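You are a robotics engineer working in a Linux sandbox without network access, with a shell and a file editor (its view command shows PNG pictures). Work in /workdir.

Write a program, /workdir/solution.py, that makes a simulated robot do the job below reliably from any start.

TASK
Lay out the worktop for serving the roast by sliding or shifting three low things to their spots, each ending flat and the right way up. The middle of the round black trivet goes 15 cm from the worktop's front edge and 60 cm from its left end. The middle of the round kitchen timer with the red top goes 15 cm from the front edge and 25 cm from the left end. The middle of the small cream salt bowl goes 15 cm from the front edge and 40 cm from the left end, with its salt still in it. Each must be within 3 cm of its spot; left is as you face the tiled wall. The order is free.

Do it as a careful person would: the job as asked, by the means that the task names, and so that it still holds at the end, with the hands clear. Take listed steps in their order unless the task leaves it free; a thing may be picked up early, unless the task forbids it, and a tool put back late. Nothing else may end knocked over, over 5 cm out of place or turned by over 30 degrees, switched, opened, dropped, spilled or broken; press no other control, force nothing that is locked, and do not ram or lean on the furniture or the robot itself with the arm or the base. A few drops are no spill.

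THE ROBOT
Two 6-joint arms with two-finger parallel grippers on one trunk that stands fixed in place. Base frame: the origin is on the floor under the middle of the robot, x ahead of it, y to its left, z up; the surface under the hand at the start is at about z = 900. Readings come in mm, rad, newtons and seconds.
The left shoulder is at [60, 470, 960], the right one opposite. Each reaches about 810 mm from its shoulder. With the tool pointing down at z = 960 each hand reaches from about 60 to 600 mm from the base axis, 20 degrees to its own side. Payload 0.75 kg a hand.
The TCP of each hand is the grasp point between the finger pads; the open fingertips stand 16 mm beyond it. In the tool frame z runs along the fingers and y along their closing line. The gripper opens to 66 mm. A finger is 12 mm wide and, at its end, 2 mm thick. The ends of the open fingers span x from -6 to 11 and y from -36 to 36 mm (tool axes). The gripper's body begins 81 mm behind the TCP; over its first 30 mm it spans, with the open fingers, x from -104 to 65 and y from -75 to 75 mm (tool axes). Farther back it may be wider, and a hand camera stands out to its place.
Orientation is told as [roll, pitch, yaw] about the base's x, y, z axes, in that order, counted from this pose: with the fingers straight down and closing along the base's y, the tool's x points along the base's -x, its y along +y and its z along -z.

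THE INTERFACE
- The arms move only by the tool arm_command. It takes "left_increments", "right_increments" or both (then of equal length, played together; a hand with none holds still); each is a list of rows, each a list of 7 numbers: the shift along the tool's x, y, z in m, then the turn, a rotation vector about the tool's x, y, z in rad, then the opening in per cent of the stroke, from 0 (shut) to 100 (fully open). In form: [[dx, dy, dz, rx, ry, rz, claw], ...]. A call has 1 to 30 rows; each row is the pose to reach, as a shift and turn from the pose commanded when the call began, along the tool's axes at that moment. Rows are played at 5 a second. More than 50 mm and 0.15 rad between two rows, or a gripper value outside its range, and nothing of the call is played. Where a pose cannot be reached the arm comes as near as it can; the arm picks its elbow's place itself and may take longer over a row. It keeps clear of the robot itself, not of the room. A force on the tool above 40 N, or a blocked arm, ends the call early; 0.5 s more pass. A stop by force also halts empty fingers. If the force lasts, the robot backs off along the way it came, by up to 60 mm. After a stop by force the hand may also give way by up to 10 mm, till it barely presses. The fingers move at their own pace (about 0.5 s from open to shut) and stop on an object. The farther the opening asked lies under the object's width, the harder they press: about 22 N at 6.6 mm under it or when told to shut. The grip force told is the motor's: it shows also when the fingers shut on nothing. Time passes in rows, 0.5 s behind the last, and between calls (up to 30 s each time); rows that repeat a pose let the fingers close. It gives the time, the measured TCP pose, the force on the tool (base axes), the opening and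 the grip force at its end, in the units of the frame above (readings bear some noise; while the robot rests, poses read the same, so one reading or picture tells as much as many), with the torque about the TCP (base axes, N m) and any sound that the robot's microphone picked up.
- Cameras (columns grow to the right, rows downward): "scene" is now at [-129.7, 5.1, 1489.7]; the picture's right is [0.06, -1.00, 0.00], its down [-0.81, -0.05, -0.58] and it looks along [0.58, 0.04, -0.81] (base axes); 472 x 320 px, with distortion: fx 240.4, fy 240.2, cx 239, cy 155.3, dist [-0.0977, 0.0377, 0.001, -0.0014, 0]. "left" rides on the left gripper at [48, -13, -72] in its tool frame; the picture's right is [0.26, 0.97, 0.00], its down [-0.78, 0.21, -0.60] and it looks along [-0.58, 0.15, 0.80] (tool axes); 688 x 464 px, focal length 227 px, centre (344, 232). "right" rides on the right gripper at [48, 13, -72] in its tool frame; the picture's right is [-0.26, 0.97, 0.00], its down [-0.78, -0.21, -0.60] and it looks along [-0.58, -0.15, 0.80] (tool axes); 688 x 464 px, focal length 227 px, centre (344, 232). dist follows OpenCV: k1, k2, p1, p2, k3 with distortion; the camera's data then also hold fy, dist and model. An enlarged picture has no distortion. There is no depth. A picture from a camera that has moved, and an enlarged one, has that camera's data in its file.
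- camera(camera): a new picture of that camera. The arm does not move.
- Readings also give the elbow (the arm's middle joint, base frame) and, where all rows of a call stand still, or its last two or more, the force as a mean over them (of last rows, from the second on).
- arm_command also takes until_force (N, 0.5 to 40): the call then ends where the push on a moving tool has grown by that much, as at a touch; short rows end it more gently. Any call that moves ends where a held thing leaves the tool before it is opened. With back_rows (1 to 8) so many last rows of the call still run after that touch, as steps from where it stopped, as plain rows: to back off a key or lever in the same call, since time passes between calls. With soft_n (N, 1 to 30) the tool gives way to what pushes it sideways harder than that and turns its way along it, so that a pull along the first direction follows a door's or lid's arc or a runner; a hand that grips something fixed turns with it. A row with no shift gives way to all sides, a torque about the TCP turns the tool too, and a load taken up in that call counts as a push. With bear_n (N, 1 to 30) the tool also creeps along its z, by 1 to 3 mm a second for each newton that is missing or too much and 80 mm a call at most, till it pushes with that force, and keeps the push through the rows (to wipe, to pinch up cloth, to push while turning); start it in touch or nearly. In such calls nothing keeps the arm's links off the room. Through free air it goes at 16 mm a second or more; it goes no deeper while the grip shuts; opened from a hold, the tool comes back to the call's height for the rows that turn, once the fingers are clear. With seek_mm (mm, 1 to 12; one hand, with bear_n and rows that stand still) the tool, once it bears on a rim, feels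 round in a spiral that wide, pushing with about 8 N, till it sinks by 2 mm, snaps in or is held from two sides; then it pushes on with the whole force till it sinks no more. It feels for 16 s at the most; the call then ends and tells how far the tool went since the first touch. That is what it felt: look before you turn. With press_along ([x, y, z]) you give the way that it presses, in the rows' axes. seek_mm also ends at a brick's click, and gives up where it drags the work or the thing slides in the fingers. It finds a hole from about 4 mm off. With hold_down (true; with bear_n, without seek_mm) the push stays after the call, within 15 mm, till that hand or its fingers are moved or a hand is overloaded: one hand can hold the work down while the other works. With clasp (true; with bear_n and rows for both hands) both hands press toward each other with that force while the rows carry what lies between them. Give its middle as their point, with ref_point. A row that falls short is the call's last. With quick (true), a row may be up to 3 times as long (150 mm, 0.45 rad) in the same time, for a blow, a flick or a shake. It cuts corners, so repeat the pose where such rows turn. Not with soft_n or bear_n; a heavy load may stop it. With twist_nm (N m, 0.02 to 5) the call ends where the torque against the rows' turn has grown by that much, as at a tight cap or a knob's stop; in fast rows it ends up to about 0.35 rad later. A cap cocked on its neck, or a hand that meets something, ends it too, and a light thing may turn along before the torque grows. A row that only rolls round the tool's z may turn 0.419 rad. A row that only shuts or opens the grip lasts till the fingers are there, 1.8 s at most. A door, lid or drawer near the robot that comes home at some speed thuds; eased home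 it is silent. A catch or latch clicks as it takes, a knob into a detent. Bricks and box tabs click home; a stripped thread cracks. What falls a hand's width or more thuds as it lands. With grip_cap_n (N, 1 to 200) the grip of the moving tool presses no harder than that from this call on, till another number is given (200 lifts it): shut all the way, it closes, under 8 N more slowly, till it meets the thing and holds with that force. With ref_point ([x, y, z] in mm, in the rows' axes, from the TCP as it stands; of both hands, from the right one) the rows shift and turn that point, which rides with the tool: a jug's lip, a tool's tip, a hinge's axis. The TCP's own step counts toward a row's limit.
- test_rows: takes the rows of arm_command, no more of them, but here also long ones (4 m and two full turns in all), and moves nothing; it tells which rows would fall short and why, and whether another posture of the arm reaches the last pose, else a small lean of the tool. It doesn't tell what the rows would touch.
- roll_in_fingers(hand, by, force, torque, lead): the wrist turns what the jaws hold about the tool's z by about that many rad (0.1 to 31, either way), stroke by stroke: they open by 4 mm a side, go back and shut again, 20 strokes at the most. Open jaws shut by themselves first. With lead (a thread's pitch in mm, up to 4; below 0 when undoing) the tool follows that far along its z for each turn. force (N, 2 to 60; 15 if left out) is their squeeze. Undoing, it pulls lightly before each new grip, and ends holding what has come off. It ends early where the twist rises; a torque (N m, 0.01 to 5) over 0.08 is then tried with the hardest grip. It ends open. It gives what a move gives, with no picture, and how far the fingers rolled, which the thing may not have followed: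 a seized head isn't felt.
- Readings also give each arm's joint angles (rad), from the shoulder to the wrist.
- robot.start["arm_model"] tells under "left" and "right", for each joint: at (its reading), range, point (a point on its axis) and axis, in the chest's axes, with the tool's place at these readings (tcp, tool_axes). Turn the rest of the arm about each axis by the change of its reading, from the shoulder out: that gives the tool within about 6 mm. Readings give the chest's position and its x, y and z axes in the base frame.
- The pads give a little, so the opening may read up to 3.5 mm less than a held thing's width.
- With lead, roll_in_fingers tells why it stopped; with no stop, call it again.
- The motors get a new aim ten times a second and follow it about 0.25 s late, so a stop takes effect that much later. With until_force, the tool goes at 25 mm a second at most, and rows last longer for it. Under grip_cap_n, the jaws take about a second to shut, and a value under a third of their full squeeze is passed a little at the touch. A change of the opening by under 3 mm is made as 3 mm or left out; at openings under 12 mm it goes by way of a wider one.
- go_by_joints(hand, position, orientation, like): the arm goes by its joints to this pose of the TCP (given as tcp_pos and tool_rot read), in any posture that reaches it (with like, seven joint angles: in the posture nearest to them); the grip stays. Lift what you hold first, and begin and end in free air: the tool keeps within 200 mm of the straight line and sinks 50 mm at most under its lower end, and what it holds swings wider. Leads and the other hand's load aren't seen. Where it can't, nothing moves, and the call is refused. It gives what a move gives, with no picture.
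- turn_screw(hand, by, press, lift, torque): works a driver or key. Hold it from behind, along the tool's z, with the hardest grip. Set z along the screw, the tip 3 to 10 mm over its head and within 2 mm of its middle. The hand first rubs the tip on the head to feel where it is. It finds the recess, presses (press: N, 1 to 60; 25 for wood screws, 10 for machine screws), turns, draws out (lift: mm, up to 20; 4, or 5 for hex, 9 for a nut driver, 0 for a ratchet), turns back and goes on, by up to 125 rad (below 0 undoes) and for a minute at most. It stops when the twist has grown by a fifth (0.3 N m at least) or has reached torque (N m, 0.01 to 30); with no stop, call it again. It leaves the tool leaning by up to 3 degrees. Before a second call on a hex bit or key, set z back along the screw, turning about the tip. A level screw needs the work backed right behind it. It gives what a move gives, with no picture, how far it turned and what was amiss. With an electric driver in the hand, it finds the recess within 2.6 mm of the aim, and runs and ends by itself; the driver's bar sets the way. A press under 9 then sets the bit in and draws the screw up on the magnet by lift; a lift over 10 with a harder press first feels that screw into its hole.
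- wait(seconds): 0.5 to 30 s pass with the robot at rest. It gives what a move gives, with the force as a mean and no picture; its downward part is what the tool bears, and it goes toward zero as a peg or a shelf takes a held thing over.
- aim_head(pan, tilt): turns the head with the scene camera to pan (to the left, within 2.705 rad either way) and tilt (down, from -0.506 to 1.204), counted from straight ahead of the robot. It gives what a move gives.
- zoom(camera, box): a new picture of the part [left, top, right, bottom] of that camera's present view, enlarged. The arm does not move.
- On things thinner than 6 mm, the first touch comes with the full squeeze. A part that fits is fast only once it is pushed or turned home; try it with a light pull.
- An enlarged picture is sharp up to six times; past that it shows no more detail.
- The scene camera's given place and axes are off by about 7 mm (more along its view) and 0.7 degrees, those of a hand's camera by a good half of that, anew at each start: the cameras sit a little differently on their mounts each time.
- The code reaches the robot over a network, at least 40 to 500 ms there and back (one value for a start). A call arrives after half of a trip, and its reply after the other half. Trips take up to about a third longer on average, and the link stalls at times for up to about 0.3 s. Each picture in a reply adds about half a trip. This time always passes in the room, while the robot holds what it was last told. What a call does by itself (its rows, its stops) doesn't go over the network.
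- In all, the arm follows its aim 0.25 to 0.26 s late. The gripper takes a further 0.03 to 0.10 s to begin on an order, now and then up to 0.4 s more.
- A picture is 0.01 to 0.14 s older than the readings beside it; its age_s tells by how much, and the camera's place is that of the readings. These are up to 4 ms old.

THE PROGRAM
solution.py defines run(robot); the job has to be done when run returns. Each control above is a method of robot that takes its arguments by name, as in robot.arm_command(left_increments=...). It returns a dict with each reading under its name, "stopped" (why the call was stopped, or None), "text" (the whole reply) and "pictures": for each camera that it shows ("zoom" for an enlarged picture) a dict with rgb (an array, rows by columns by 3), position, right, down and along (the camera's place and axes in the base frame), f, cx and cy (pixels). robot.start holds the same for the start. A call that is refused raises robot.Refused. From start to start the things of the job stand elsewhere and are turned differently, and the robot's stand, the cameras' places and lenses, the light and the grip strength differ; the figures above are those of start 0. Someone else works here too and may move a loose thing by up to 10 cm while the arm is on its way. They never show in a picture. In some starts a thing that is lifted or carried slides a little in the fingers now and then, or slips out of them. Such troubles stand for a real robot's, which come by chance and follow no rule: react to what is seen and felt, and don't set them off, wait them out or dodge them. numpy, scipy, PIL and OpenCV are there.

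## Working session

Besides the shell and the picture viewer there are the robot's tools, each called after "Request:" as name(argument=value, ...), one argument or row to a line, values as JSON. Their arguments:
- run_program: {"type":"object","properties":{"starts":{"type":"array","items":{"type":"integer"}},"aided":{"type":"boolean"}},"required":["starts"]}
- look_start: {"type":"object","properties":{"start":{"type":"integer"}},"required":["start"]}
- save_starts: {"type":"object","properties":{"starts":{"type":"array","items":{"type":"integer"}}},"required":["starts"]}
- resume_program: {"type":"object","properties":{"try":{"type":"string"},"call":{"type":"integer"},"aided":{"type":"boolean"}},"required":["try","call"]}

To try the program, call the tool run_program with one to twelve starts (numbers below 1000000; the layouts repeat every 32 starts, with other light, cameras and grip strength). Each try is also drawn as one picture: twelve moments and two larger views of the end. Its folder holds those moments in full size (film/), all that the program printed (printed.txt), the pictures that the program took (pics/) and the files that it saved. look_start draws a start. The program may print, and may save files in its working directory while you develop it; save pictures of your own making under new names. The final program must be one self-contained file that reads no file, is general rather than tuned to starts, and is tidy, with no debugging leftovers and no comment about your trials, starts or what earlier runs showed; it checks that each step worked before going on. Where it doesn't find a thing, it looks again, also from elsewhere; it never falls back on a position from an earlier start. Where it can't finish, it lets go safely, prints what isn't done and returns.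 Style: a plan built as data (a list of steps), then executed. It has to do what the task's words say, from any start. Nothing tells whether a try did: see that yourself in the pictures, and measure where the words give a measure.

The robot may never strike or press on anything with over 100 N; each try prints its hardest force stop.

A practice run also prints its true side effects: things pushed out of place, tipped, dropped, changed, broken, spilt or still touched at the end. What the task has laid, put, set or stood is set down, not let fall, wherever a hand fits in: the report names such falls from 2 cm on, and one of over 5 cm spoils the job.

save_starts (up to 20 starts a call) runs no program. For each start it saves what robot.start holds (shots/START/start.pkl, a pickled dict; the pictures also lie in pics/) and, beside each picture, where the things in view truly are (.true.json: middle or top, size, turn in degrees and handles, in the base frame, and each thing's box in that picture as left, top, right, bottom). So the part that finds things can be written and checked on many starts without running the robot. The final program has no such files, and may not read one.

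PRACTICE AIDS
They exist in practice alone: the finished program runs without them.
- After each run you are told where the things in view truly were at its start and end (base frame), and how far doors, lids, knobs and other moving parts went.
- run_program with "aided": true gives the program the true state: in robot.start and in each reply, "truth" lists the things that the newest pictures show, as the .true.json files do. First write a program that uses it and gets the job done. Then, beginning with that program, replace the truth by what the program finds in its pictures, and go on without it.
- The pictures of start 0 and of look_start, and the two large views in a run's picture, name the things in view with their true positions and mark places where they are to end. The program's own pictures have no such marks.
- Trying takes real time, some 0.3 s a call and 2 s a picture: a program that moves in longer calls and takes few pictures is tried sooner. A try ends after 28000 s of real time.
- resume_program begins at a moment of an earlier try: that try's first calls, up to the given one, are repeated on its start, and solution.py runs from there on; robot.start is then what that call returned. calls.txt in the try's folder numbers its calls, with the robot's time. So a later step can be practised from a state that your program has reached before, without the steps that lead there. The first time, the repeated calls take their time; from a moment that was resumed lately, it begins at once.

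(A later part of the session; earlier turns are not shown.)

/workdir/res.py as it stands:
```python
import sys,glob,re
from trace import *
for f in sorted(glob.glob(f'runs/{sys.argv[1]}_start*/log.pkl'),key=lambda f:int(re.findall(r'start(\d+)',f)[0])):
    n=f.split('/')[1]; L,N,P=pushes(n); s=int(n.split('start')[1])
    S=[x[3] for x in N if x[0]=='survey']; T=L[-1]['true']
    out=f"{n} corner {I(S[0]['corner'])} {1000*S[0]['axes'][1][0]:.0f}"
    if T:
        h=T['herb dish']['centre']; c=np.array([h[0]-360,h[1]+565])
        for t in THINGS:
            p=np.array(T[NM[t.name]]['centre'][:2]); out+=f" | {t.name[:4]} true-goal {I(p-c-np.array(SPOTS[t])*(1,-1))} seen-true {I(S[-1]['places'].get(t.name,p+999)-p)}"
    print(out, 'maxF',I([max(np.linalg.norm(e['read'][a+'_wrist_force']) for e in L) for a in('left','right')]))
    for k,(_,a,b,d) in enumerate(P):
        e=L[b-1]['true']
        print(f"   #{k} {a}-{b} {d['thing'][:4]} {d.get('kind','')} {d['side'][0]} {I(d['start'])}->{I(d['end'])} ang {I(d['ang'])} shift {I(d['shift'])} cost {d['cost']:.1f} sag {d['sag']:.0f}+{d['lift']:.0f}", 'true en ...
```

```bash
cd /workdir && cp keep/solution_20of20.py solution.py && python3 res.py 018; head -c 600 runs/017_start1055/calls.txt; echo; grep -n until_force runs/017_start1055/calls.txt | cut -c1-220; grep -n until_force runs/017_start1026/calls.txt | cut -c1-220; ls runs/017_start1055/pics | wc -l; cat runs/017_start1055/pics/$(ls runs/017_start1055/pics | grep json | tail -1) | head -c 500
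```

```text
018_start1026 corner [282,449] -1 | time true-goal [3,7] seen-true [3,0] | salt true-goal [-1,-3] seen-true [3,-1] | triv true-goal [-2,2] seen-true [1,-1] maxF [33,26]
   #0 12-73 time Push l [386,33]->[431,198] ang [53,20,-16] shift [0,-3] cost 2.3 sag 3+0 true end [433,207]
   #1 77-113 salt Push r [457,-65]->[431,48] ang [84,20,-8] shift [-2,-1] cost 2.6 sag 3+0 true end [429,47]
   #2 117-149 triv Push r [445,-244]->[431,-152] ang [98,15,0] shift [-5,4] cost 1.2 sag 2+0 true end [428,-148]
018_start1055 corner [332,549] -2 | time true-goal [-13,-6] seen-true [2,0] | salt true-goal [3,-4] seen-true [1,0] | triv true-goal [-1,2] seen-true [1,-2] maxF [32,26]
   #0 12-58 time Draw l [537,195]->[481,299] ang [-60,35,0] shift [-7,0] cost 3.7 sag 3+3 true end [467,294]
   #1 62-98 salt Push r [450,42]->[433,110] ang [104,40,-16] shift [-10,0] cost 1.7 sag 3+0 true end [433,109]
   #2 103-143 salt Push l [434,108]->[481,149] ang [41,12,0] shift [-1,-1] cost 1.1 sag 3+0 true end [483,146]
   #3 147-202 triv Push r [457,-296]->[481,-51] ang [85,15,0] shift [-9,9] cost 1.5 sag 2+0 true end [479,-48]
1 2.8 s arm_command
2 6.8 s arm_command
3 8.6 s aim_head
4 9.0 s camera
5 11.3 s aim_head
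6 11.7 s camera
7 13.5 s aim_head
8 13.9 s camera
9 15.8 s aim_head
10 16.1 s camera
11 18.0 s aim_head
12 18.4 s camera
13 26.1 s arm_command
14 27.3 s arm_command
15 27.8 s camera
16 28.4 s camera
17 30.3 s arm_command
18 31.3 s arm_command
19 31.7 s camera
20 33.3 s arm_command
21 34.4 s arm_command
22 34.7 s camera
23 36.4 s arm_command
24 36.8 s camera
25 38.3 s arm_command
26 38.7 s camera
27 40.4 s arm_command
28 41.0 s camera
29 42.6 s arm_command
30 44.0 s arm_command
31 45.1 s arm_command
32 46.
254
{"position": [-125.2, -1.5, 1495.3], "right": [-0.0182, -0.9998, 0.0], "down": [-0.7704, 0.014, -0.6374], "along": [0.6373, -0.0116, -0.7705], "f": 208.8, "cx": 239.0, "cy": 155.3, "fy": 208.7, "dist": [-0.0977, 0.0377, 0.001, -0.0014, 0], "model": "radial", "age_s": 0.017}
```

View /workdir/runs/017_start1055/film.png

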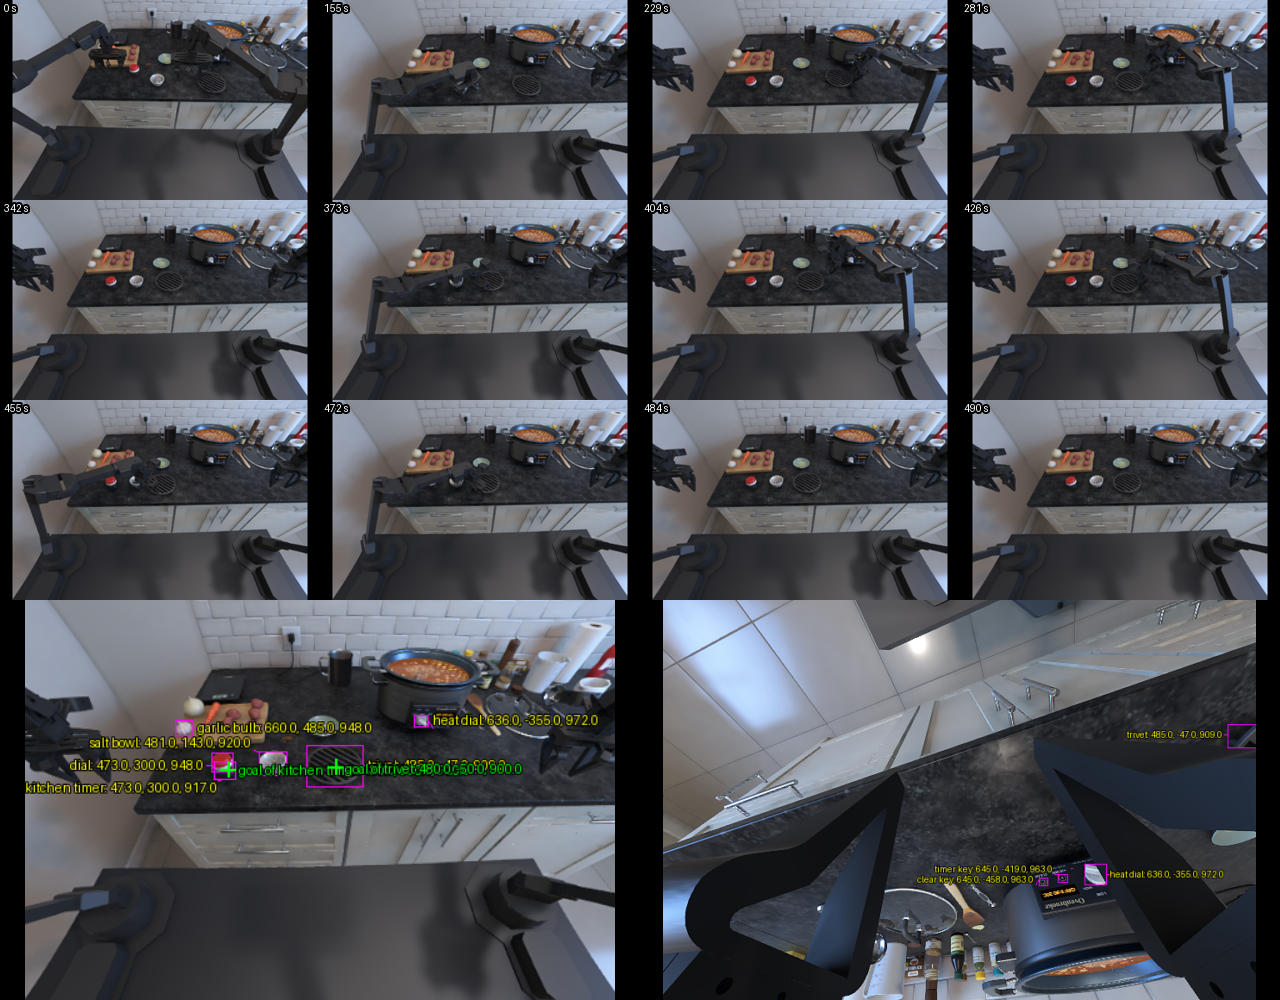

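```bash
cd /workdir && cmp solution.py keep/solution_20of20.py && echo same && python3 -m py_compile solution.py && wc solution.py && grep -n "open(\|pickle\|truth\|\.json\|imwrite\|imread\|\.save(" solution.py; grep -n "print(" solution.py; ls
```

```text
same
 1132  6048 51256 solution.py
1055:            print(f"Looking from where the hand is: {trouble}.")
1096:                print(f"Looking again: {trouble}.")
1103:                print(f"Not done: the {thing.name} is not seen standing on its spot.")
1106:                print(f"{verdict}: the {thing.name} is {self.miss(thing):.0f} mm from its spot.")
1129:            print(f"Could not {step.action.__name__.replace('_', ' ')}: {trouble}.")
__pycache__
build.sh
calfit.py
core.py
data.py
dist.py
ev1.py
ev2.py
ev3.py
ev4.py
ev5.py
ev6.py
ev7.py
ev8.py
fric.py
fric2.py
hs.py
judge.py
keep
lib0.py
pics
plantest.py
prof.py
res.py
runs
sheet.py
shots
show.py
solution.py
src
src_v011
start0
tp.py
tr.py
trace.py
vis.py
```

```bash
cd /workdir && sed -n 1,330p solution.py
```

```text
"""Slide the timer, the salt bowl and the trivet to their spots on the worktop.

The head camera measures the worktop's edges and finds the things.  A thing is
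pushed in straight strokes, cradled between two spread fingers; where no hand
can get behind it, it is pinched and drawn along.  Lengths are in mm and angles
in degrees, in the robot's base frame.
"""
import heapq
import itertools
import math
from dataclasses import dataclass
from functools import cached_property
from typing import Callable, NamedTuple

import cv2
import numpy as np
from scipy import ndimage, optimize
from scipy.spatial.transform import Rotation

TOP = 900.0          # height of the worktop
TOLERANCE = 30.0     # what the task allows
CLOSE_ENOUGH = 16.0  # what is aimed for


@dataclass(frozen=True)
class Thing:
    name: str
    radius: float
    height: float


TIMER = Thing("timer", 31.0, 62.0)
BOWL = Thing("salt bowl", 41.5, 41.0)
TRIVET = Thing("trivet", 90.0, 18.0)
COOKER = Thing("cooker", 190.0, 220.0)  # only in the way
THINGS = (TIMER, BOWL, TRIVET)

# Where the middles go: (from the front edge, from the left end).
SPOTS = {TIMER: (150.0, 250.0), BOWL: (150.0, 400.0), TRIVET: (150.0, 600.0)}


class Trouble(Exception):
    """A step did not work as planned."""


def unit(v):
    return v / np.linalg.norm(v, axis=-1, keepdims=True)


def heading(degrees):
    a = np.radians(degrees)
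    return np.stack([np.cos(a), np.sin(a)], -1)


def bearing(v):
    return np.degrees(np.arctan2(v[..., 1], v[..., 0]))


def wrapped(degrees):
    return (degrees + 180.0) % 360.0 - 180.0


def at_height(xy, z):
    xy = np.asarray(xy, float)
    return np.concatenate([xy, np.broadcast_to(z, xy.shape[:-1])[..., None]], -1)


# ------------------------------------------------------------------- pictures

class View:
    """A picture with its camera.  mount: the camera's shift and turn from where it is told."""

    def __init__(self, picture, mount=(0.0,) * 6):
        self.picture = picture
        self.rgb = picture["rgb"].astype(np.float32)
        self.position, self.axes = self.pose(mount)
        self.focal = np.array([picture["f"], picture.get("fy", picture["f"])])
        self.centre = np.array([picture["cx"], picture["cy"]])
        self.dist = picture.get("dist", np.zeros(5))
        self.size = np.array(self.rgb.shape[1::-1])

    def pose(self, mount):
        told = np.array([self.picture[k] for k in ("right", "down", "along")], float)
        turn = Rotation.from_rotvec(mount[3:], degrees=True).as_matrix()
        return self.picture["position"] + mount[:3] @ told, turn @ told

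    def project(self, points):
        """Pixel positions of points; those behind the camera land far outside."""
        local = (points - self.position) @ self.axes.T
        x, y = np.moveaxis(local[..., :2] / np.maximum(local[..., 2:], 1.0), -1, 0)
        k1, k2, p1, p2, k3 = self.dist
        r = np.minimum(x * x + y * y, 3.0)
        gain = 1 + r * (k1 + r * (k2 + r * k3))
        bent = np.stack([x * gain + 2 * p1 * x * y + p2 * (r + 2 * x * x),
                         y * gain + 2 * p2 * x * y + p1 * (r + 2 * y * y)], -1)
        return bent * self.focal + self.centre

    def read(self, image, pixels):
        """Values of an image of this view at pixel positions; NaN outside it."""
        where = np.moveaxis(pixels[..., ::-1] - 0.5, -1, 0)
        return ndimage.map_coordinates(image, where, order=1, cval=np.nan)

    def sample(self, image, xy, z):
        return self.read(image, self.project(at_height(xy, z)))

    @cached_property
    def lightness(self):
        """Logarithmic, so that differences do not depend on the light."""
        return np.log(self.rgb.mean(2) + 8)

    @cached_property
    def whiteness(self):
        return np.log(self.rgb.min(2) + 25)

    @cached_property
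    def redness(self):
        return 4 * (self.rgb[..., 0] - self.rgb[..., 1:].max(2)) / (self.rgb.sum(2) + 60)


def lattice(*ranges):
    """All combinations of the given values, one to a row."""
    return np.stack(np.meshgrid(*ranges, indexing="ij"), -1).reshape(-1, len(ranges))


def climb(score, start, steps, rounds=3):
    """Improve parameters on ever finer lattices.  Returns them with their score."""
    moves = lattice(*[np.arange(-2, 3) * step if step else [0.0] for step in steps])
    for _ in range(rounds):
        for _ in range(4):
            values = score(start + moves)
            k = values.argmax()
            start = start + moves[k]
            if not moves[k].any():
                break
        moves = moves / 2.5
    return start, values[k]


# The coloured part of the timer and of the bowl, as circles: (radius, height).
PROFILES = {TIMER: ((28, 50), (31, 55), (31, 61), (20, 62)),
            BOWL: ((23, 0), (30, 8), (36, 20), (43, 42))}
OUTWARD = heading(np.arange(0, 360, 9))


def outline_match(view, thing, feet, spread):
    """How much of the thing's outline shows, if it stood with its foot at these points."""
    image = view.redness if thing is TIMER else view.whiteness
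    shape = np.vstack([at_height(r * OUTWARD, float(z)) for r, z in PROFILES[thing]])
    values = []
    for some in np.array_split(feet, 1 + len(feet) // 500):
        pixels = view.project(some[:, None] + shape)
        edge = np.take_along_axis(pixels, (pixels @ OUTWARD.T).argmax(1)[..., None], 1)
        width = np.maximum(spread * np.ptp(edge[..., 0], axis=1), 1.0)[:, None, None] * OUTWARD
        step = view.read(image, edge - width) - view.read(image, edge + width)
        values.append(np.tanh(np.nan_to_num(step).clip(0) ** 2 / 0.3).mean(1))
    return np.concatenate(values)


def find_by_outline(view, thing, feet, vertical=0.0):
    """The best place for the timer or the bowl among these, with its score."""
    values = outline_match(view, thing, feet, 0.08)
    rough, _ = climb(lambda p: outline_match(view, thing, p, 0.04), feet[values.argmax()], (2, 2, vertical), 1)
    foot, _ = climb(lambda p: outline_match(view, thing, p, 0.012), rough, (1, 1, vertical / 2), 2)
    return foot, outline_match(view, thing, foot[None], 0.04)[0]


BAR_PITCH = 20.4
RING = 86.0  # radius of the middle of the trivet's ring
GRATE = TOP + 18.0


def trivet_ribs():
    """Points along the middle of the trivet's bars and ring, and the way across each."""
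    bars = lattice(np.arange(-72, 73, 12.0), np.arange(-3, 4) * BAR_PITCH)
    bars = bars[np.linalg.norm(bars, axis=1) < 76]
    ring = heading(np.arange(0, 360, 7.5))
    return np.vstack([bars, RING * ring]), np.vstack([np.tile((0.0, 1.0), (len(bars), 1)), ring])


def trivet_match(view, poses):
    """How well bars and ring stand out, for rows of (x, y, turn)."""
    points, across = (p @ (1, 1j) for p in trivet_ribs())
    turn = np.exp(1j * np.radians(poses[:, 2:]))
    lines = poses[:, :1] + 1j * poses[:, 1:2] + turn * (points + np.array([-8, 0, 8])[:, None, None] * across)
    before, on, after = view.sample(view.lightness, np.stack([lines.real, lines.imag], -1), GRATE)
    return np.tanh(np.nan_to_num(on - (before + after) / 2) / 0.25).mean(1)


def find_trivet(view, low, high):
    """The best place for the trivet's middle in a rectangle, with its score."""
    cell, reach = 2.0, 50
    xs, ys = (np.arange(a - reach * cell, b + reach * cell, cell) for a, b in zip(low, high))
    flat = view.sample(view.lightness, lattice(xs, ys), GRATE).reshape(len(xs), -1)
    flat = np.nan_to_num(flat, nan=np.nanmedian(flat)).astype(np.float32)
    ribs = np.tanh((flat - cv2.GaussianBlur(flat, (0, 0), 3)) / 0.1)
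    near = lattice(*[np.arange(-reach, reach + 1) * cell] * 2).reshape(2 * reach + 1, -1, 2)
    radius = np.linalg.norm(near, axis=2)
    guesses = []
    for turn in range(0, 180, 6):
        bars = np.cos(2 * np.pi * near @ heading(turn + 90) / BAR_PITCH) * (radius < 77)
        ring = 1.5 * np.cos(np.pi * (radius - RING) / 9) * (np.abs(radius - RING) < 9)
        fit = cv2.matchTemplate(ribs, (bars + ring).astype(np.float32), cv2.TM_CCORR)
        i, j = np.unravel_index(fit.argmax(), fit.shape)
        guesses.append((fit[i, j], xs[i + reach], ys[j + reach], turn))
    pose, value = climb(lambda p: trivet_match(view, p), np.array(max(guesses)[1:]), (1.2, 1.2, 1.5), 2)
    return pose[:2], value


def find(view, thing, candidates):
    """The best place for a thing among these places on the worktop, with its score."""
    if thing is TRIVET:
        return find_trivet(view, candidates.min(0), candidates.max(0))
    foot, value = find_by_outline(view, thing, at_height(candidates, TOP))
    return foot[:2], value


def around(place, reach):
    return place + lattice(*[np.arange(-reach, reach + 1, 4.0)] * 2)


# ---------------------------------------------------------------- the worktop

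SLAB = 24.0  # thickness of the worktop
STEW = TOP + 180.0  # height of the food in the cooker


def find_edge(view, z, anchors, along, inward, span, slants):
    """Points on the best straight border that has dark behind it; None if there is none.

    The border is sought on the plane at height z, through each anchor and at each slant.
    """
    def contrast(points, near, deep):
        outside = view.sample(view.lightness, points - near * inward, z)
        inside = [view.sample(view.lightness, points + d * inward, z) for d in deep]
        return np.nan_to_num(outside - np.max(inside, 0))

    lines = anchors[:, None, None] + heading(bearing(along) + slants)[:, None] * span[:, None]
    support = np.tanh(contrast(lines, 5, (5, 15, 30)).clip(0) / 0.25).mean(2)
    line = lines[np.unravel_index(support.argmax(), support.shape)]
    shifts = np.arange(-7, 7.1, 0.25)
    steps = contrast(line[:, None] + shifts[:, None] * inward, 2, (2,))
    sharp = steps.max(1) > max(0.06, 0.4 * np.percentile(steps.max(1), 70))
    if support.max() < 0.5 or sharp.mean() < 0.4:
        return None
    return (line + shifts[steps.argmax(1), None] * inward)[sharp]


def fit_line(points, along):
    line = cv2.fitLine(points.astype(np.float32), cv2.DIST_WELSCH, 1.5, 0.01, 0.001).ravel().astype(float)
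    return line[2:], line[:2] * np.sign(line[:2] @ along)


class Worktop:
    """The worktop's front left corner and axes, and what else stands on it."""

    CELL = 4.0
    SIZE = np.array([480.0, 1280.0])  # the part that is looked at: depth and length

    def __init__(self, corner, leftward):
        self.corner = corner
        self.axes = np.array([(leftward[1], -leftward[0]), -leftward])  # inward, rightward
        self.cells = self.place(lattice(*[np.arange(0, n, self.CELL) for n in self.SIZE]))
        self.shape = tuple((self.SIZE / self.CELL).astype(int))
        self.distance = np.full(self.shape, np.inf)
        self.obstacles = {}

    @classmethod
    def measure(cls, view):
        """The worktop as its edges show in this picture, or None."""
        ahead, left = np.eye(2)
        edge = find_edge(view, TOP - SLAB, lattice(np.arange(170, 420, 3.0), [0.0]), left, ahead,
                         np.arange(-450, 300, 8.0), np.arange(-8, 8.1, 0.4))
        if edge is None:
            return None
        front, leftward = fit_line(edge, left)
        inward = np.array([leftward[1], -leftward[0]])
        anchors = front + 130 * inward + np.arange(150, 850, 3.0)[:, None] * leftward
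        edge = find_edge(view, TOP, anchors, inward, -leftward,
                         np.arange(-115, 130, 4.0), np.arange(-2, 2.1, 0.5))
        if edge is None:
            return None
        return cls(front + np.median((edge - front) @ leftward) * leftward, leftward)

    def place(self, measures):
        """The point at (distance from the front edge, distance from the left end)."""
        return self.corner + np.asarray(measures) @ self.axes

    def measures(self, xy):
        return (xy - self.corner) @ self.axes.T

    def depth(self, xy):
        return self.measures(xy)[..., 0]

    def inside(self, xy):
        return self.measures(xy).min(-1)

    def search_area(self):
        return self.place(lattice(np.arange(15, 340, 6.0), np.arange(20, 1150, 6.0)))

    def see_clutter(self, view, places):
        """Note all that is brighter or more colourful than the worktop, bar the three things."""
        colour = np.ptp(view.rgb, axis=2) / (view.rgb.mean(2) + 30)
        light, tint = (view.sample(image, self.cells, TOP + 15).reshape(self.shape)
                       for image in (view.lightness, colour))
        known = np.zeros(view.rgb.shape[:2], np.uint8)
        for thing, xy in places.items():
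            rim = xy + (thing.radius + 6) * OUTWARD
            pixels = view.project(np.vstack([at_height(rim, TOP), at_height(rim, TOP + thing.height)]))
            cv2.fillConvexPoly(known, cv2.convexHull(pixels.astype(np.int32)), 1)
        odd = (light > np.nanmedian(light) + 0.75) | (tint > np.nanmedian(tint) + 0.2)
        odd &= view.sample(known.astype(float), self.cells, TOP + 15).reshape(self.shape) == 0
        odd &= (self.measures(self.cells) > (170, 10)).all(1).reshape(self.shape)
        blobs, count = ndimage.label(ndimage.binary_opening(odd, np.ones((7, 7))))
        clutter = np.zeros(self.shape, np.uint8)
        for k in range(1, count + 1):
            cv2.fillConvexPoly(clutter, cv2.convexHull(np.argwhere(blobs == k)[:, ::-1].astype(np.int32)), 1)
        clutter[-1] = 1
        self.distance = self.CELL * ndimage.distance_transform_edt(clutter == 0)

    def see_cooker(self, view):
        """The cooker is as dark as the worktop, so it is found by the broad red patch of its stew."""
        points = lattice(np.arange(250, 700, 5.0), np.arange(0, self.SIZE[1], 5.0))
        red = np.nan_to_num(view.sample(view.redness, self.place(points), STEW)).reshape(90, -1)
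        share = ndimage.uniform_filter(np.tanh(red.clip(0) / 0.3), (25, 35), mode="constant")
        if share.max() > 0.55:
            blobs = ndimage.label(share > 0.7 * share.max())[0].ravel()
            self.obstacles[COOKER] = self.place(points[blobs == blobs[share.argmax()]].mean(0))

    def clutter_distance(self, xy):
        cell = np.clip(np.rint(self.measures(xy) / self.CELL), 0, np.array(self.shape) - 1).astype(int)
```

```bash
cd /workdir && sed -n 330,740p solution.py
```

```text
        cell = np.clip(np.rint(self.measures(xy) / self.CELL), 0, np.array(self.shape) - 1).astype(int)
        return self.distance[cell[..., 0], cell[..., 1]]


# ------------------------------------------------- calibrating the head camera

DECK_HEIGHT = 857.0
# The edges of the robot's own deck: a point, the way inward, and the stretch that is looked at.
DECK_EDGES = (((-238.4, 0.0), (1, 0), np.arange(-560, 561, 10.0)),
              ((167.3, 0.0), (-1, 0), np.arange(-370, 371, 10.0)),
              ((-80.0, 586.5), (0, -1), np.arange(-135, 136, 5.0)),
              ((-80.0, -586.5), (0, 1), np.arange(-135, 136, 5.0)))
MOUNT_PLAY = np.array([4.0, 4.0, 6.0, 0.45, 0.45, 0.45])


def deck_edge(view, line, inward):
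    """Where the dark deck ends in a picture, near the points of this line."""
    near = line[:, None] + np.arange(-30, 30.1, 0.5)[:, None] * inward
    outside, *inside = (view.sample(view.lightness, near + d * inward, DECK_HEIGHT) for d in (-3, 3, 10, 20))
    contrast = outside - np.max(inside, 0)
    clear = contrast.max(1) > 0.15
    rough = near[clear, contrast[clear].argmax(1)]
    shifts = np.arange(-7, 7.1, 0.5)
    profile = view.sample(view.rgb.mean(2), rough[:, None] + shifts[:, None] * inward, DECK_HEIGHT)
    weights = np.nan_to_num(-np.diff(profile)).clip(0) ** 2 + 1e-9
    return rough + (weights @ (shifts[1:] - 0.25) / weights.sum(1))[:, None] * inward


def calibrate_mount(views):
    """The camera's true seat on its mount: the one that puts the deck's edges where they are."""
    sightings = []
    for view, (anchor, inward, span) in itertools.product(views, DECK_EDGES):
        points = deck_edge(view, anchor + span[:, None] * inward[::-1], np.array(inward))
        rays = (at_height(points, DECK_HEIGHT) - view.position) @ view.axes.T
        sightings.append((view, rays, anchor, inward))

    def misfit(mount):
        errors = [mount / MOUNT_PLAY]
        for view, rays, anchor, inward in sightings:
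            position, axes = view.pose(mount)
            rays = rays @ axes
            points = position + rays * (DECK_HEIGHT - position[2]) / rays[:, 2:]
            errors.append((points[:, :2] - anchor) @ inward / 2)
        return np.concatenate(errors)

    rough = optimize.least_squares(misfit, np.zeros(6), loss="soft_l1").x
    return optimize.least_squares(misfit, rough, loss="cauchy").x


# ------------------------------------------------------------------- the arms

TOOL_DOWN = np.diag([-1.0, 1.0, -1.0])
FULL_GAP = 66.0
GRIP_FORCE = 12.0
HOVER = 85.0  # how far over its working height the hand travels
SLACK = np.array([0.7, 1.9, 1.1])  # friction: how far the aim turns back before waist, shoulder, elbow do
CUBE = lattice(*[(-1.0, 1.0)] * 3)
PARKED = {"left": (260.0, 480.0, 1110.0), "right": (260.0, -520.0, 1110.0)}


def tool_axes(angles):
    """Tool axes (as columns) for rows of (heading, forward lean, sideways lean)."""
    angles = np.asarray(angles, float) * (1, -1, 1)
    return Rotation.from_euler("ZYX", angles, degrees=True).as_matrix() @ TOOL_DOWN


def leading_edges(gap):
    """Tip and root of the edge with which each finger pushes, in tool axes."""
    return np.array([[(-6, s * gap / 2, 16), (-27, s * (gap / 2 + 10), -48)] for s in (-1, 1)])


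def hand_outline(gap):
    """Points on the fingers, the gripper's body and its camera, in tool axes."""
    points = []
    for side, k in itertools.product((-1, 1), np.linspace(0, 1, 7)):
        for x, out in itertools.product((-6 - 21 * k, 6 + 32 * k), (0, 3 + 21 * k)):
            points.append((x, side * (gap / 2 + out), 16 - 60 * k))
    points += itertools.product((38, 60), (-25, 0, 25), (-60, -84))
    points += itertools.product((-35, 35), (-76, -38, 0, 38, 76), (-66, -100))
    points += itertools.product((-104, 65), (-30, 30), (-85, -130))
    points += itertools.product((-35, 35), (-35, 35), (-230,))
    return np.array(points, float)


class Arm:
    """One arm: what it can reach, and moves that are checked against the readings."""

    def __init__(self, body, side):
        self.body, self.side = body, side
        model = body.readings["arm_model"][side]
        joints = np.array(model["point"])
        chest = np.array(body.readings["chest position"])
        self.shoulder = chest + joints[1]
        self.upper = np.linalg.norm(joints[3] - joints[1])
        self.fore = np.linalg.norm(joints[5] - joints[3])
        self.hand = np.linalg.norm(model["tcp"] - joints[5])
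        self.bend_limit, self.twist_limit = np.degrees([model["range"][5][1], model["range"][6][1]])
        self.gap = FULL_GAP
        self.lead = np.zeros(3)  # how far each joint's aim is ahead of it, within its slack

    @property
    def tcp(self):
        return np.array(self.body.readings[self.side + "_tcp_pos"])

    @property
    def axes(self):
        turn = Rotation.from_euler("xyz", self.body.readings[self.side + "_tool_rot"])
        return turn.as_matrix() @ TOOL_DOWN

    @property
    def upward_force(self):
        return self.body.readings[self.side + "_wrist_force"][2]

    @property
    def opening(self):
        return self.body.readings[self.side + "_finger_gap"]

    @property
    def wrist(self):
        return self.tcp - self.hand * self.axes[:, 2]

    def elbow(self, wrist):
        """Where the elbow is when the wrist is at these points."""
        span = wrist - self.shoulder
        length = np.linalg.norm(span, axis=-1, keepdims=True)
        along = span / length
        up = unit((0, 0, 1) - along * along[..., 2:])
        ahead = (length ** 2 + self.upper ** 2 - self.fore ** 2) / (2 * length)
        return self.shoulder + along * ahead + up * np.sqrt(np.maximum(self.upper ** 2 - ahead ** 2, 0))

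    def reaches(self, tcp, axes):
        """Which of these poses lie well inside the range of the joints."""
        fingers = axes[..., 2]
        wrist = tcp - self.hand * fingers
        span, forearm = wrist - self.shoulder, unit(wrist - self.elbow(wrist))
        bend = np.degrees(np.arccos((forearm * fingers).sum(-1)))
        hinge = unit(np.cross(forearm, fingers))
        twist = np.degrees(np.arccos(np.clip((hinge * axes[..., 1]).sum(-1), -1, 1)))
        swing = np.abs(wrapped(bearing(axes[..., 1]) - 90 - bearing(span)))
        return ((np.linalg.norm(span, axis=-1) < self.upper + self.fore - 20)
                & (np.linalg.norm(span[..., :2], axis=-1) > 170)
                & (bend > 20) & (bend < self.bend_limit - 6)
                & (np.maximum(twist, swing) < self.twist_limit - 12))

    def hides(self, view, points):
        """The share of these points that this arm may cover in a picture."""
        mask = np.zeros(view.rgb.shape[:2], np.uint8)
        outline = hand_outline(self.opening)
        for part in (outline[:, 2] > -70, (outline[:, 2] < -55) & (outline[:, 0] > -50), outline[:, 2] < -80):
            pixels = view.project(self.tcp + outline[part] @ self.axes.T)
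            cv2.fillConvexPoly(mask, cv2.convexHull(pixels.astype(np.int32)), 1)
        for a, b in itertools.pairwise((self.shoulder, self.elbow(self.wrist), self.wrist)):
            pixels = view.project(np.vstack([a + 40 * CUBE, b + 40 * CUBE]))
            cv2.fillConvexPoly(mask, cv2.convexHull(pixels.astype(np.int32)), 1)
        return float(np.nan_to_num(view.read(mask.astype(float), view.project(points)), nan=1.0).mean())

    def _state(self, tcp, axes):
        """The wrist's place and the tool's angles, with the heading that the wrist can take."""
        wrist = tcp - self.hand * axes[:, 2]
        angles = Rotation.from_matrix(axes @ TOOL_DOWN).as_euler("ZYX", degrees=True) * (1, -1, 1)
        outward = bearing(wrist - self.shoulder)
        angles[0] = outward + wrapped(angles[0] - outward)
        return np.concatenate([wrist, angles])

    def _joints(self, wrist):
        """Angles of waist, shoulder and elbow that put the wrist here, with their axes and pivots."""
        elbow = self.elbow(wrist)
        outward = at_height(unit((wrist - self.shoulder)[:2]), 0.0)
        hinge = np.cross((0, 0, 1), outward)
        upper, fore = (math.atan2(link @ outward, link[2]) for link in (elbow - self.shoulder, wrist - elbow))
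        angles = np.degrees([math.atan2(outward[1], outward[0]), upper, fore - upper])
        return angles, np.array([(0, 0, 1), hinge, hinge]), np.array([self.shoulder, self.shoulder, elbow])

    def _play(self, states, **options):
        """One call through these states; tells why it stopped.  Joints that turn back get their slack added."""
        here, frame = self.tcp, self.axes
        before = self._joints(self.wrist)[0]
        after, hinges, pivots = self._joints(states[-1, :3])
        last_bit = (after - self._joints(states[-2, :3])[0]) * len(states) if len(states) > 1 else after - before
        way = np.sign(last_bit) * (np.abs(last_bit) > 0.1)
        extra = np.where(way, way * SLACK / 2 - self.lead, 0)
        rows = []
        for k, state in enumerate(states):
            aim = tool_axes(state[3:])
            tcp = state[:3] + self.hand * aim[:, 2]
            lead = np.radians(extra) * (1 if len(states) < 6 else (k + 1) / len(states))
            shift = frame.T @ (tcp + lead @ np.cross(hinges, tcp - pivots) - here) / 1000
            spin = Rotation.from_matrix(frame.T @ Rotation.from_rotvec(lead @ hinges).as_matrix() @ aim)
            rows.append([*shift.tolist(), *spin.as_rotvec().tolist(), 100 * self.gap / FULL_GAP])
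        stopped = self.body.call("arm_command", **{self.side + "_increments": rows}, **options)["stopped"]
        now = self._joints(self.wrist)[0]
        lead = np.clip(self.lead + extra + after - now, -SLACK / 2, SLACK / 2)
        self.lead = np.zeros(3) if stopped else np.where((now - before) * way > 0.15, way * SLACK / 2, lead)
        return stopped

    def move(self, tcp, axes, step=6.0):
        """Head for a pose, with the wrist on a straight line, in rows of this length."""
        first, last = self._state(self.tcp, self.axes), self._state(tcp, axes)
        turn = np.radians(np.abs(last - first)[3:].sum())
        way = max(np.linalg.norm(tcp - self.tcp), np.linalg.norm((last - first)[:3]))
        count = max(1, math.ceil(way / step), math.ceil(turn / 0.1))
        if count < 6:
            count = max(count, math.ceil(way / 10), math.ceil(turn / 0.04))
        states = np.linspace(first, last, count + 1)[1:]
        for part in np.array_split(states, math.ceil(count / 26)):
            if self._play(part):
                raise Trouble(f"the {self.side} arm met with resistance")

    def grip(self, gap):
        """Open or shut the fingers, gently, with the arm at rest."""
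        self.gap = gap
        rows = 3 * [[0.0] * 6 + [100 * gap / FULL_GAP]]
        self.body.call("arm_command", **{self.side + "_increments": rows}, grip_cap_n=GRIP_FORCE)

    def touch_down(self, depth):
        """Sink slowly till the fingertips touch something, and tell the TCP's height there."""
        sink = np.arange(2, depth, 2.0)[:, None] * (0, 0, -1, 0, 0, 0)
        if not self._play(self._state(self.tcp, self.axes) + sink, until_force=5):
            raise Trouble("the fingers did not find the worktop")
        return self.tcp[2]

    def go(self, tcp, axes, within, step=28.0):
        """Go to a pose through free air, and correct what the soft joints leave."""
        for _ in range(4):
            self.move(tcp, axes, step)
            if np.linalg.norm(self.tcp - tcp) < within:
                return
        if np.linalg.norm(self.tcp - tcp) > within + 8:
            raise Trouble(f"the {self.side} arm did not get where it was sent")

    def park(self):
        """Rise clear of the things, then leave the head camera's view."""
        home = np.array(PARKED[self.side])
        if self.tcp[2] < TOP + HOVER + 10:
            self.go(at_height(self.tcp[:2], TOP + HOVER + 25), self.axes, within=15.0, step=15.0)
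        if np.linalg.norm(self.tcp - home) > 40:
            self.go(home, tool_axes((0, 0, 0)), within=30.0)


# ----------------------------------------------------- ways of holding a thing

RUN_UP = 15.0  # gap between fingers and thing when the hand comes down


class Poses(NamedTuple):
    """Hand poses at a thing; each field has one row for each pose, or is that of a single pose."""
    axes: np.ndarray    # the tool's axes
    offset: np.ndarray  # the TCP, from the thing's foot
    facing: np.ndarray  # the way in which the hand comes up to the thing
    back: np.ndarray    # how far short of that the hand comes down
    play: np.ndarray    # how far from the facing the hand may move without losing the thing
    cost: np.ndarray

    def pick(self, rows):
        return Poses(*(field[rows] for field in self))


@dataclass(frozen=True)
class Hold:
    thing: Thing
    cost: float   # plain pushes are preferred
    gap: float    # finger opening
    skim: float   # height of the fingertips over the worktop
    leans: tuple  # forward leans of the fingers, the best first
    rolls: tuple  # sideways leans

    def styles(self, headings):
        """All combinations of heading, lean and roll, with their cost."""
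        angles = lattice(headings, self.leans, self.rolls)
        return angles, self.cost + 0.07 * (angles[:, 1:2] == self.leans).argmax(1)

    def tcp_height(self, axes):
        return self.skim - (axes[:, 2] @ hand_outline(self.gap).T).min(1)

    def hands(self, axes, offset):
        """The hand's outline in each pose, from the thing's foot."""
        return np.einsum("nij,pj->npi", axes, hand_outline(self.gap)) + offset[:, None]

    def run_up(self, axes, offset, facing):
        """How far each hand has to stand back to come down clear of the thing."""
        hands = self.hands(axes, offset)
        ahead = np.einsum("npi,ni->np", hands[..., :2], facing)
        reach = (self.thing.radius + RUN_UP) ** 2 - (hands[..., :2] ** 2).sum(-1) + ahead ** 2
        low = (hands[..., 2] < self.thing.height + 10) & (reach > 0)
        return np.where(low, ahead + np.sqrt(np.abs(reach)), RUN_UP).max(1)


@dataclass(frozen=True)
class Cradle(Hold):
    """The thing is pushed by the leading edges of two spread fingers."""
    contact: float  # height at which they meet it
    slews: tuple    # angles between the hand's heading and the stroke

    def poses(self, course):
        angles, cost = self.styles(course + np.array(self.slews))
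        axes = tool_axes(angles)
        height = self.tcp_height(axes)
        tips, roots = np.einsum("nij,fej->enfi", axes, leading_edges(self.gap))
        share = (self.contact - height[:, None] - tips[..., 2]) / (roots - tips)[..., 2]
        touch = (tips + np.clip(share, 0, 1)[..., None] * (roots - tips))[..., :2]
        chord = touch[:, 1] - touch[:, 0]
        facing = unit(chord)[:, ::-1] * (1, -1)
        spread = np.arcsin(np.linalg.norm(chord, axis=1) / 2 / self.thing.radius)
        offset = at_height(-touch.mean(1) - self.thing.radius * np.cos(spread)[:, None] * facing, height)
        askew = np.abs(wrapped(bearing(facing) - course)) / max(self.slews)
        cost += 0.8 * askew ** 2 + 0.015 * np.abs(angles[:, 2])
        play = np.maximum(0.75 * np.degrees(spread), max(self.slews) + 2)
        return Poses(axes, offset, facing, self.run_up(axes, offset, facing), play, cost).pick(askew < 1.05)


@dataclass(frozen=True)
class Pinch(Hold):
    """The fingers shut on the thing: across it from behind, or from above on a wall that they lean along."""
    held: float        # least opening that shows that they have it
    wall: float = 0.0  # how far that wall is from the thing's middle

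    def poses(self, _course):
        angles, cost = self.styles(np.arange(-180, 180, 15.0))
        axes, facing = tool_axes(angles), heading(angles[:, 0])
        left = heading(angles[:, 0] + 90)
        outward = -np.sign((axes[:, :2, 2] * left).sum(1, keepdims=True)) * left
        offset = at_height(4 * facing + self.wall * outward, self.tcp_height(axes))
        back = np.zeros(len(axes)) if self.wall else self.run_up(axes, offset, facing)
        return Poses(axes, offset, facing, back, np.full(len(axes), 180.0), cost)


HOLDS = (
    Cradle(TIMER, cost=0.0, gap=50.0, skim=8.0, leans=(27, 20, 35, 10, 43), rolls=(0, -8, 8, -16, 16),
           contact=16.0, slews=(0, -12, 12, -22, 22, -30, 30)),
    Cradle(BOWL, cost=0.0, gap=54.0, skim=9.0, leans=(12, 20, 3, 30, 40), rolls=(0, -8, 8, -16, 16),
           contact=39.0, slews=(0, -10, 10, -19, 19, -27, 27)),
    Cradle(TRIVET, cost=0.0, gap=66.0, skim=5.0, leans=(15, 6, 24, -5, 33, -15), rolls=(0,),
           contact=14.0, slews=(0, -6, 6, -12, 12, -17, 17)),
    Cradle(TRIVET, cost=2.0, gap=66.0, skim=5.0, leans=(15, 6, 24, -5, 33, -15), rolls=(0,),
           contact=14.0, slews=(-24, 24, -32, 32)),
    Pinch(TIMER, cost=2.5, gap=66.0, skim=9.0, leans=(35, 27, 42, 20), rolls=(0,), held=50.0),
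    Pinch(BOWL, cost=2.5, gap=50.0, skim=14.0, leans=(0, 12, -10, 24), rolls=(-20, 20), held=1.0, wall=43.0),
)


# ------------------------------------------------------------ planning strokes

MIN_CLEAR = 5.0    # least distance that is kept from everything else
GOOD_CLEAR = 25.0  # distance that is kept where there is room
CLUTTER_HEIGHT = 55.0
VIA_REACHES = (40, 70, 110, 160, 220)


@dataclass
class Stroke:
    hold: Hold
    arm: Arm
    start: np.ndarray  # the thing's middle before and after
    end: np.ndarray
    pose: Poses
    cost: float

    @property
    def way(self):
        return unit(self.end - self.start)

    def tcp(self, middle, back=0.0, up=0.0):
        return at_height(middle - back * self.pose.facing, TOP + up) + self.pose.offset


def least_cost(start, end):
    """What a stroke costs at best."""
    length = np.linalg.norm(end - start)
    return 1 + length / 500 if length else 0.0


class Planner:
    """Chooses arm, hand pose and way for sliding one thing past everything else."""

    def __init__(self, arms, worktop, places, thing, failures):
        self.arms, self.worktop, self.thing, self.failures = arms, worktop, thing, failures
        self.others = {other: xy for other, xy in (places | worktop.obstacles).items() if other is not thing}
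        self.start = places[thing]
        self.holds = [hold for hold in HOLDS if hold.thing is thing]

    def clearance(self, points):
        """How far these points are from the other things and from the clutter."""
        xy, height = points[..., :2], points[..., 2] - TOP
        clear = np.maximum(self.worktop.clutter_distance(xy), height - CLUTTER_HEIGHT)
        for other, place in self.others.items():
            beside = np.linalg.norm(xy - place, axis=-1) - other.radius
            clear = np.minimum(clear, np.maximum(beside, height - other.height))
        return clear

    def path_clearance(self, start, end):
        """The room that the thing has on its way, beyond what it lacks where it stands."""
        path = np.linspace(start, end, 25)
        clear = np.minimum(self.clearance(at_height(path, TOP)), self.worktop.inside(path))
        clear -= self.thing.radius
        allowed = np.minimum(clear[0] - 2 + 0.15 * np.linalg.norm(path - start, axis=1), GOOD_CLEAR)
        return float(np.min(np.where(clear >= allowed, GOOD_CLEAR, clear)))

    def hand_clearance(self, hold, poses, start, end):
        """The room that the hand has in each pose, from where it comes down to the stroke's end."""
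        line = np.linspace(start, end, 2 + int(np.linalg.norm(end - start) / 20))
        landing = start - poses.back[:, None] * poses.facing
        paths = at_height(np.hstack([landing[:, None], np.tile(line, (len(landing), 1, 1))]), TOP)
        return self.clearance(hold.hands(poses.axes, poses.offset)[:, None] + paths[:, :, None]).min((1, 2))

    @staticmethod
    def within_reach(arm, poses, start, end):
        landing = start - poses.back[:, None] * poses.facing
        tcps = [at_height(xy, TOP + up) + poses.offset for xy in (landing, end) for up in (0, HOVER)]
        return poses.pick(arm.reaches(np.array(tcps), poses.axes).all(0))

    def doubt(self, arm, start, axes):
```

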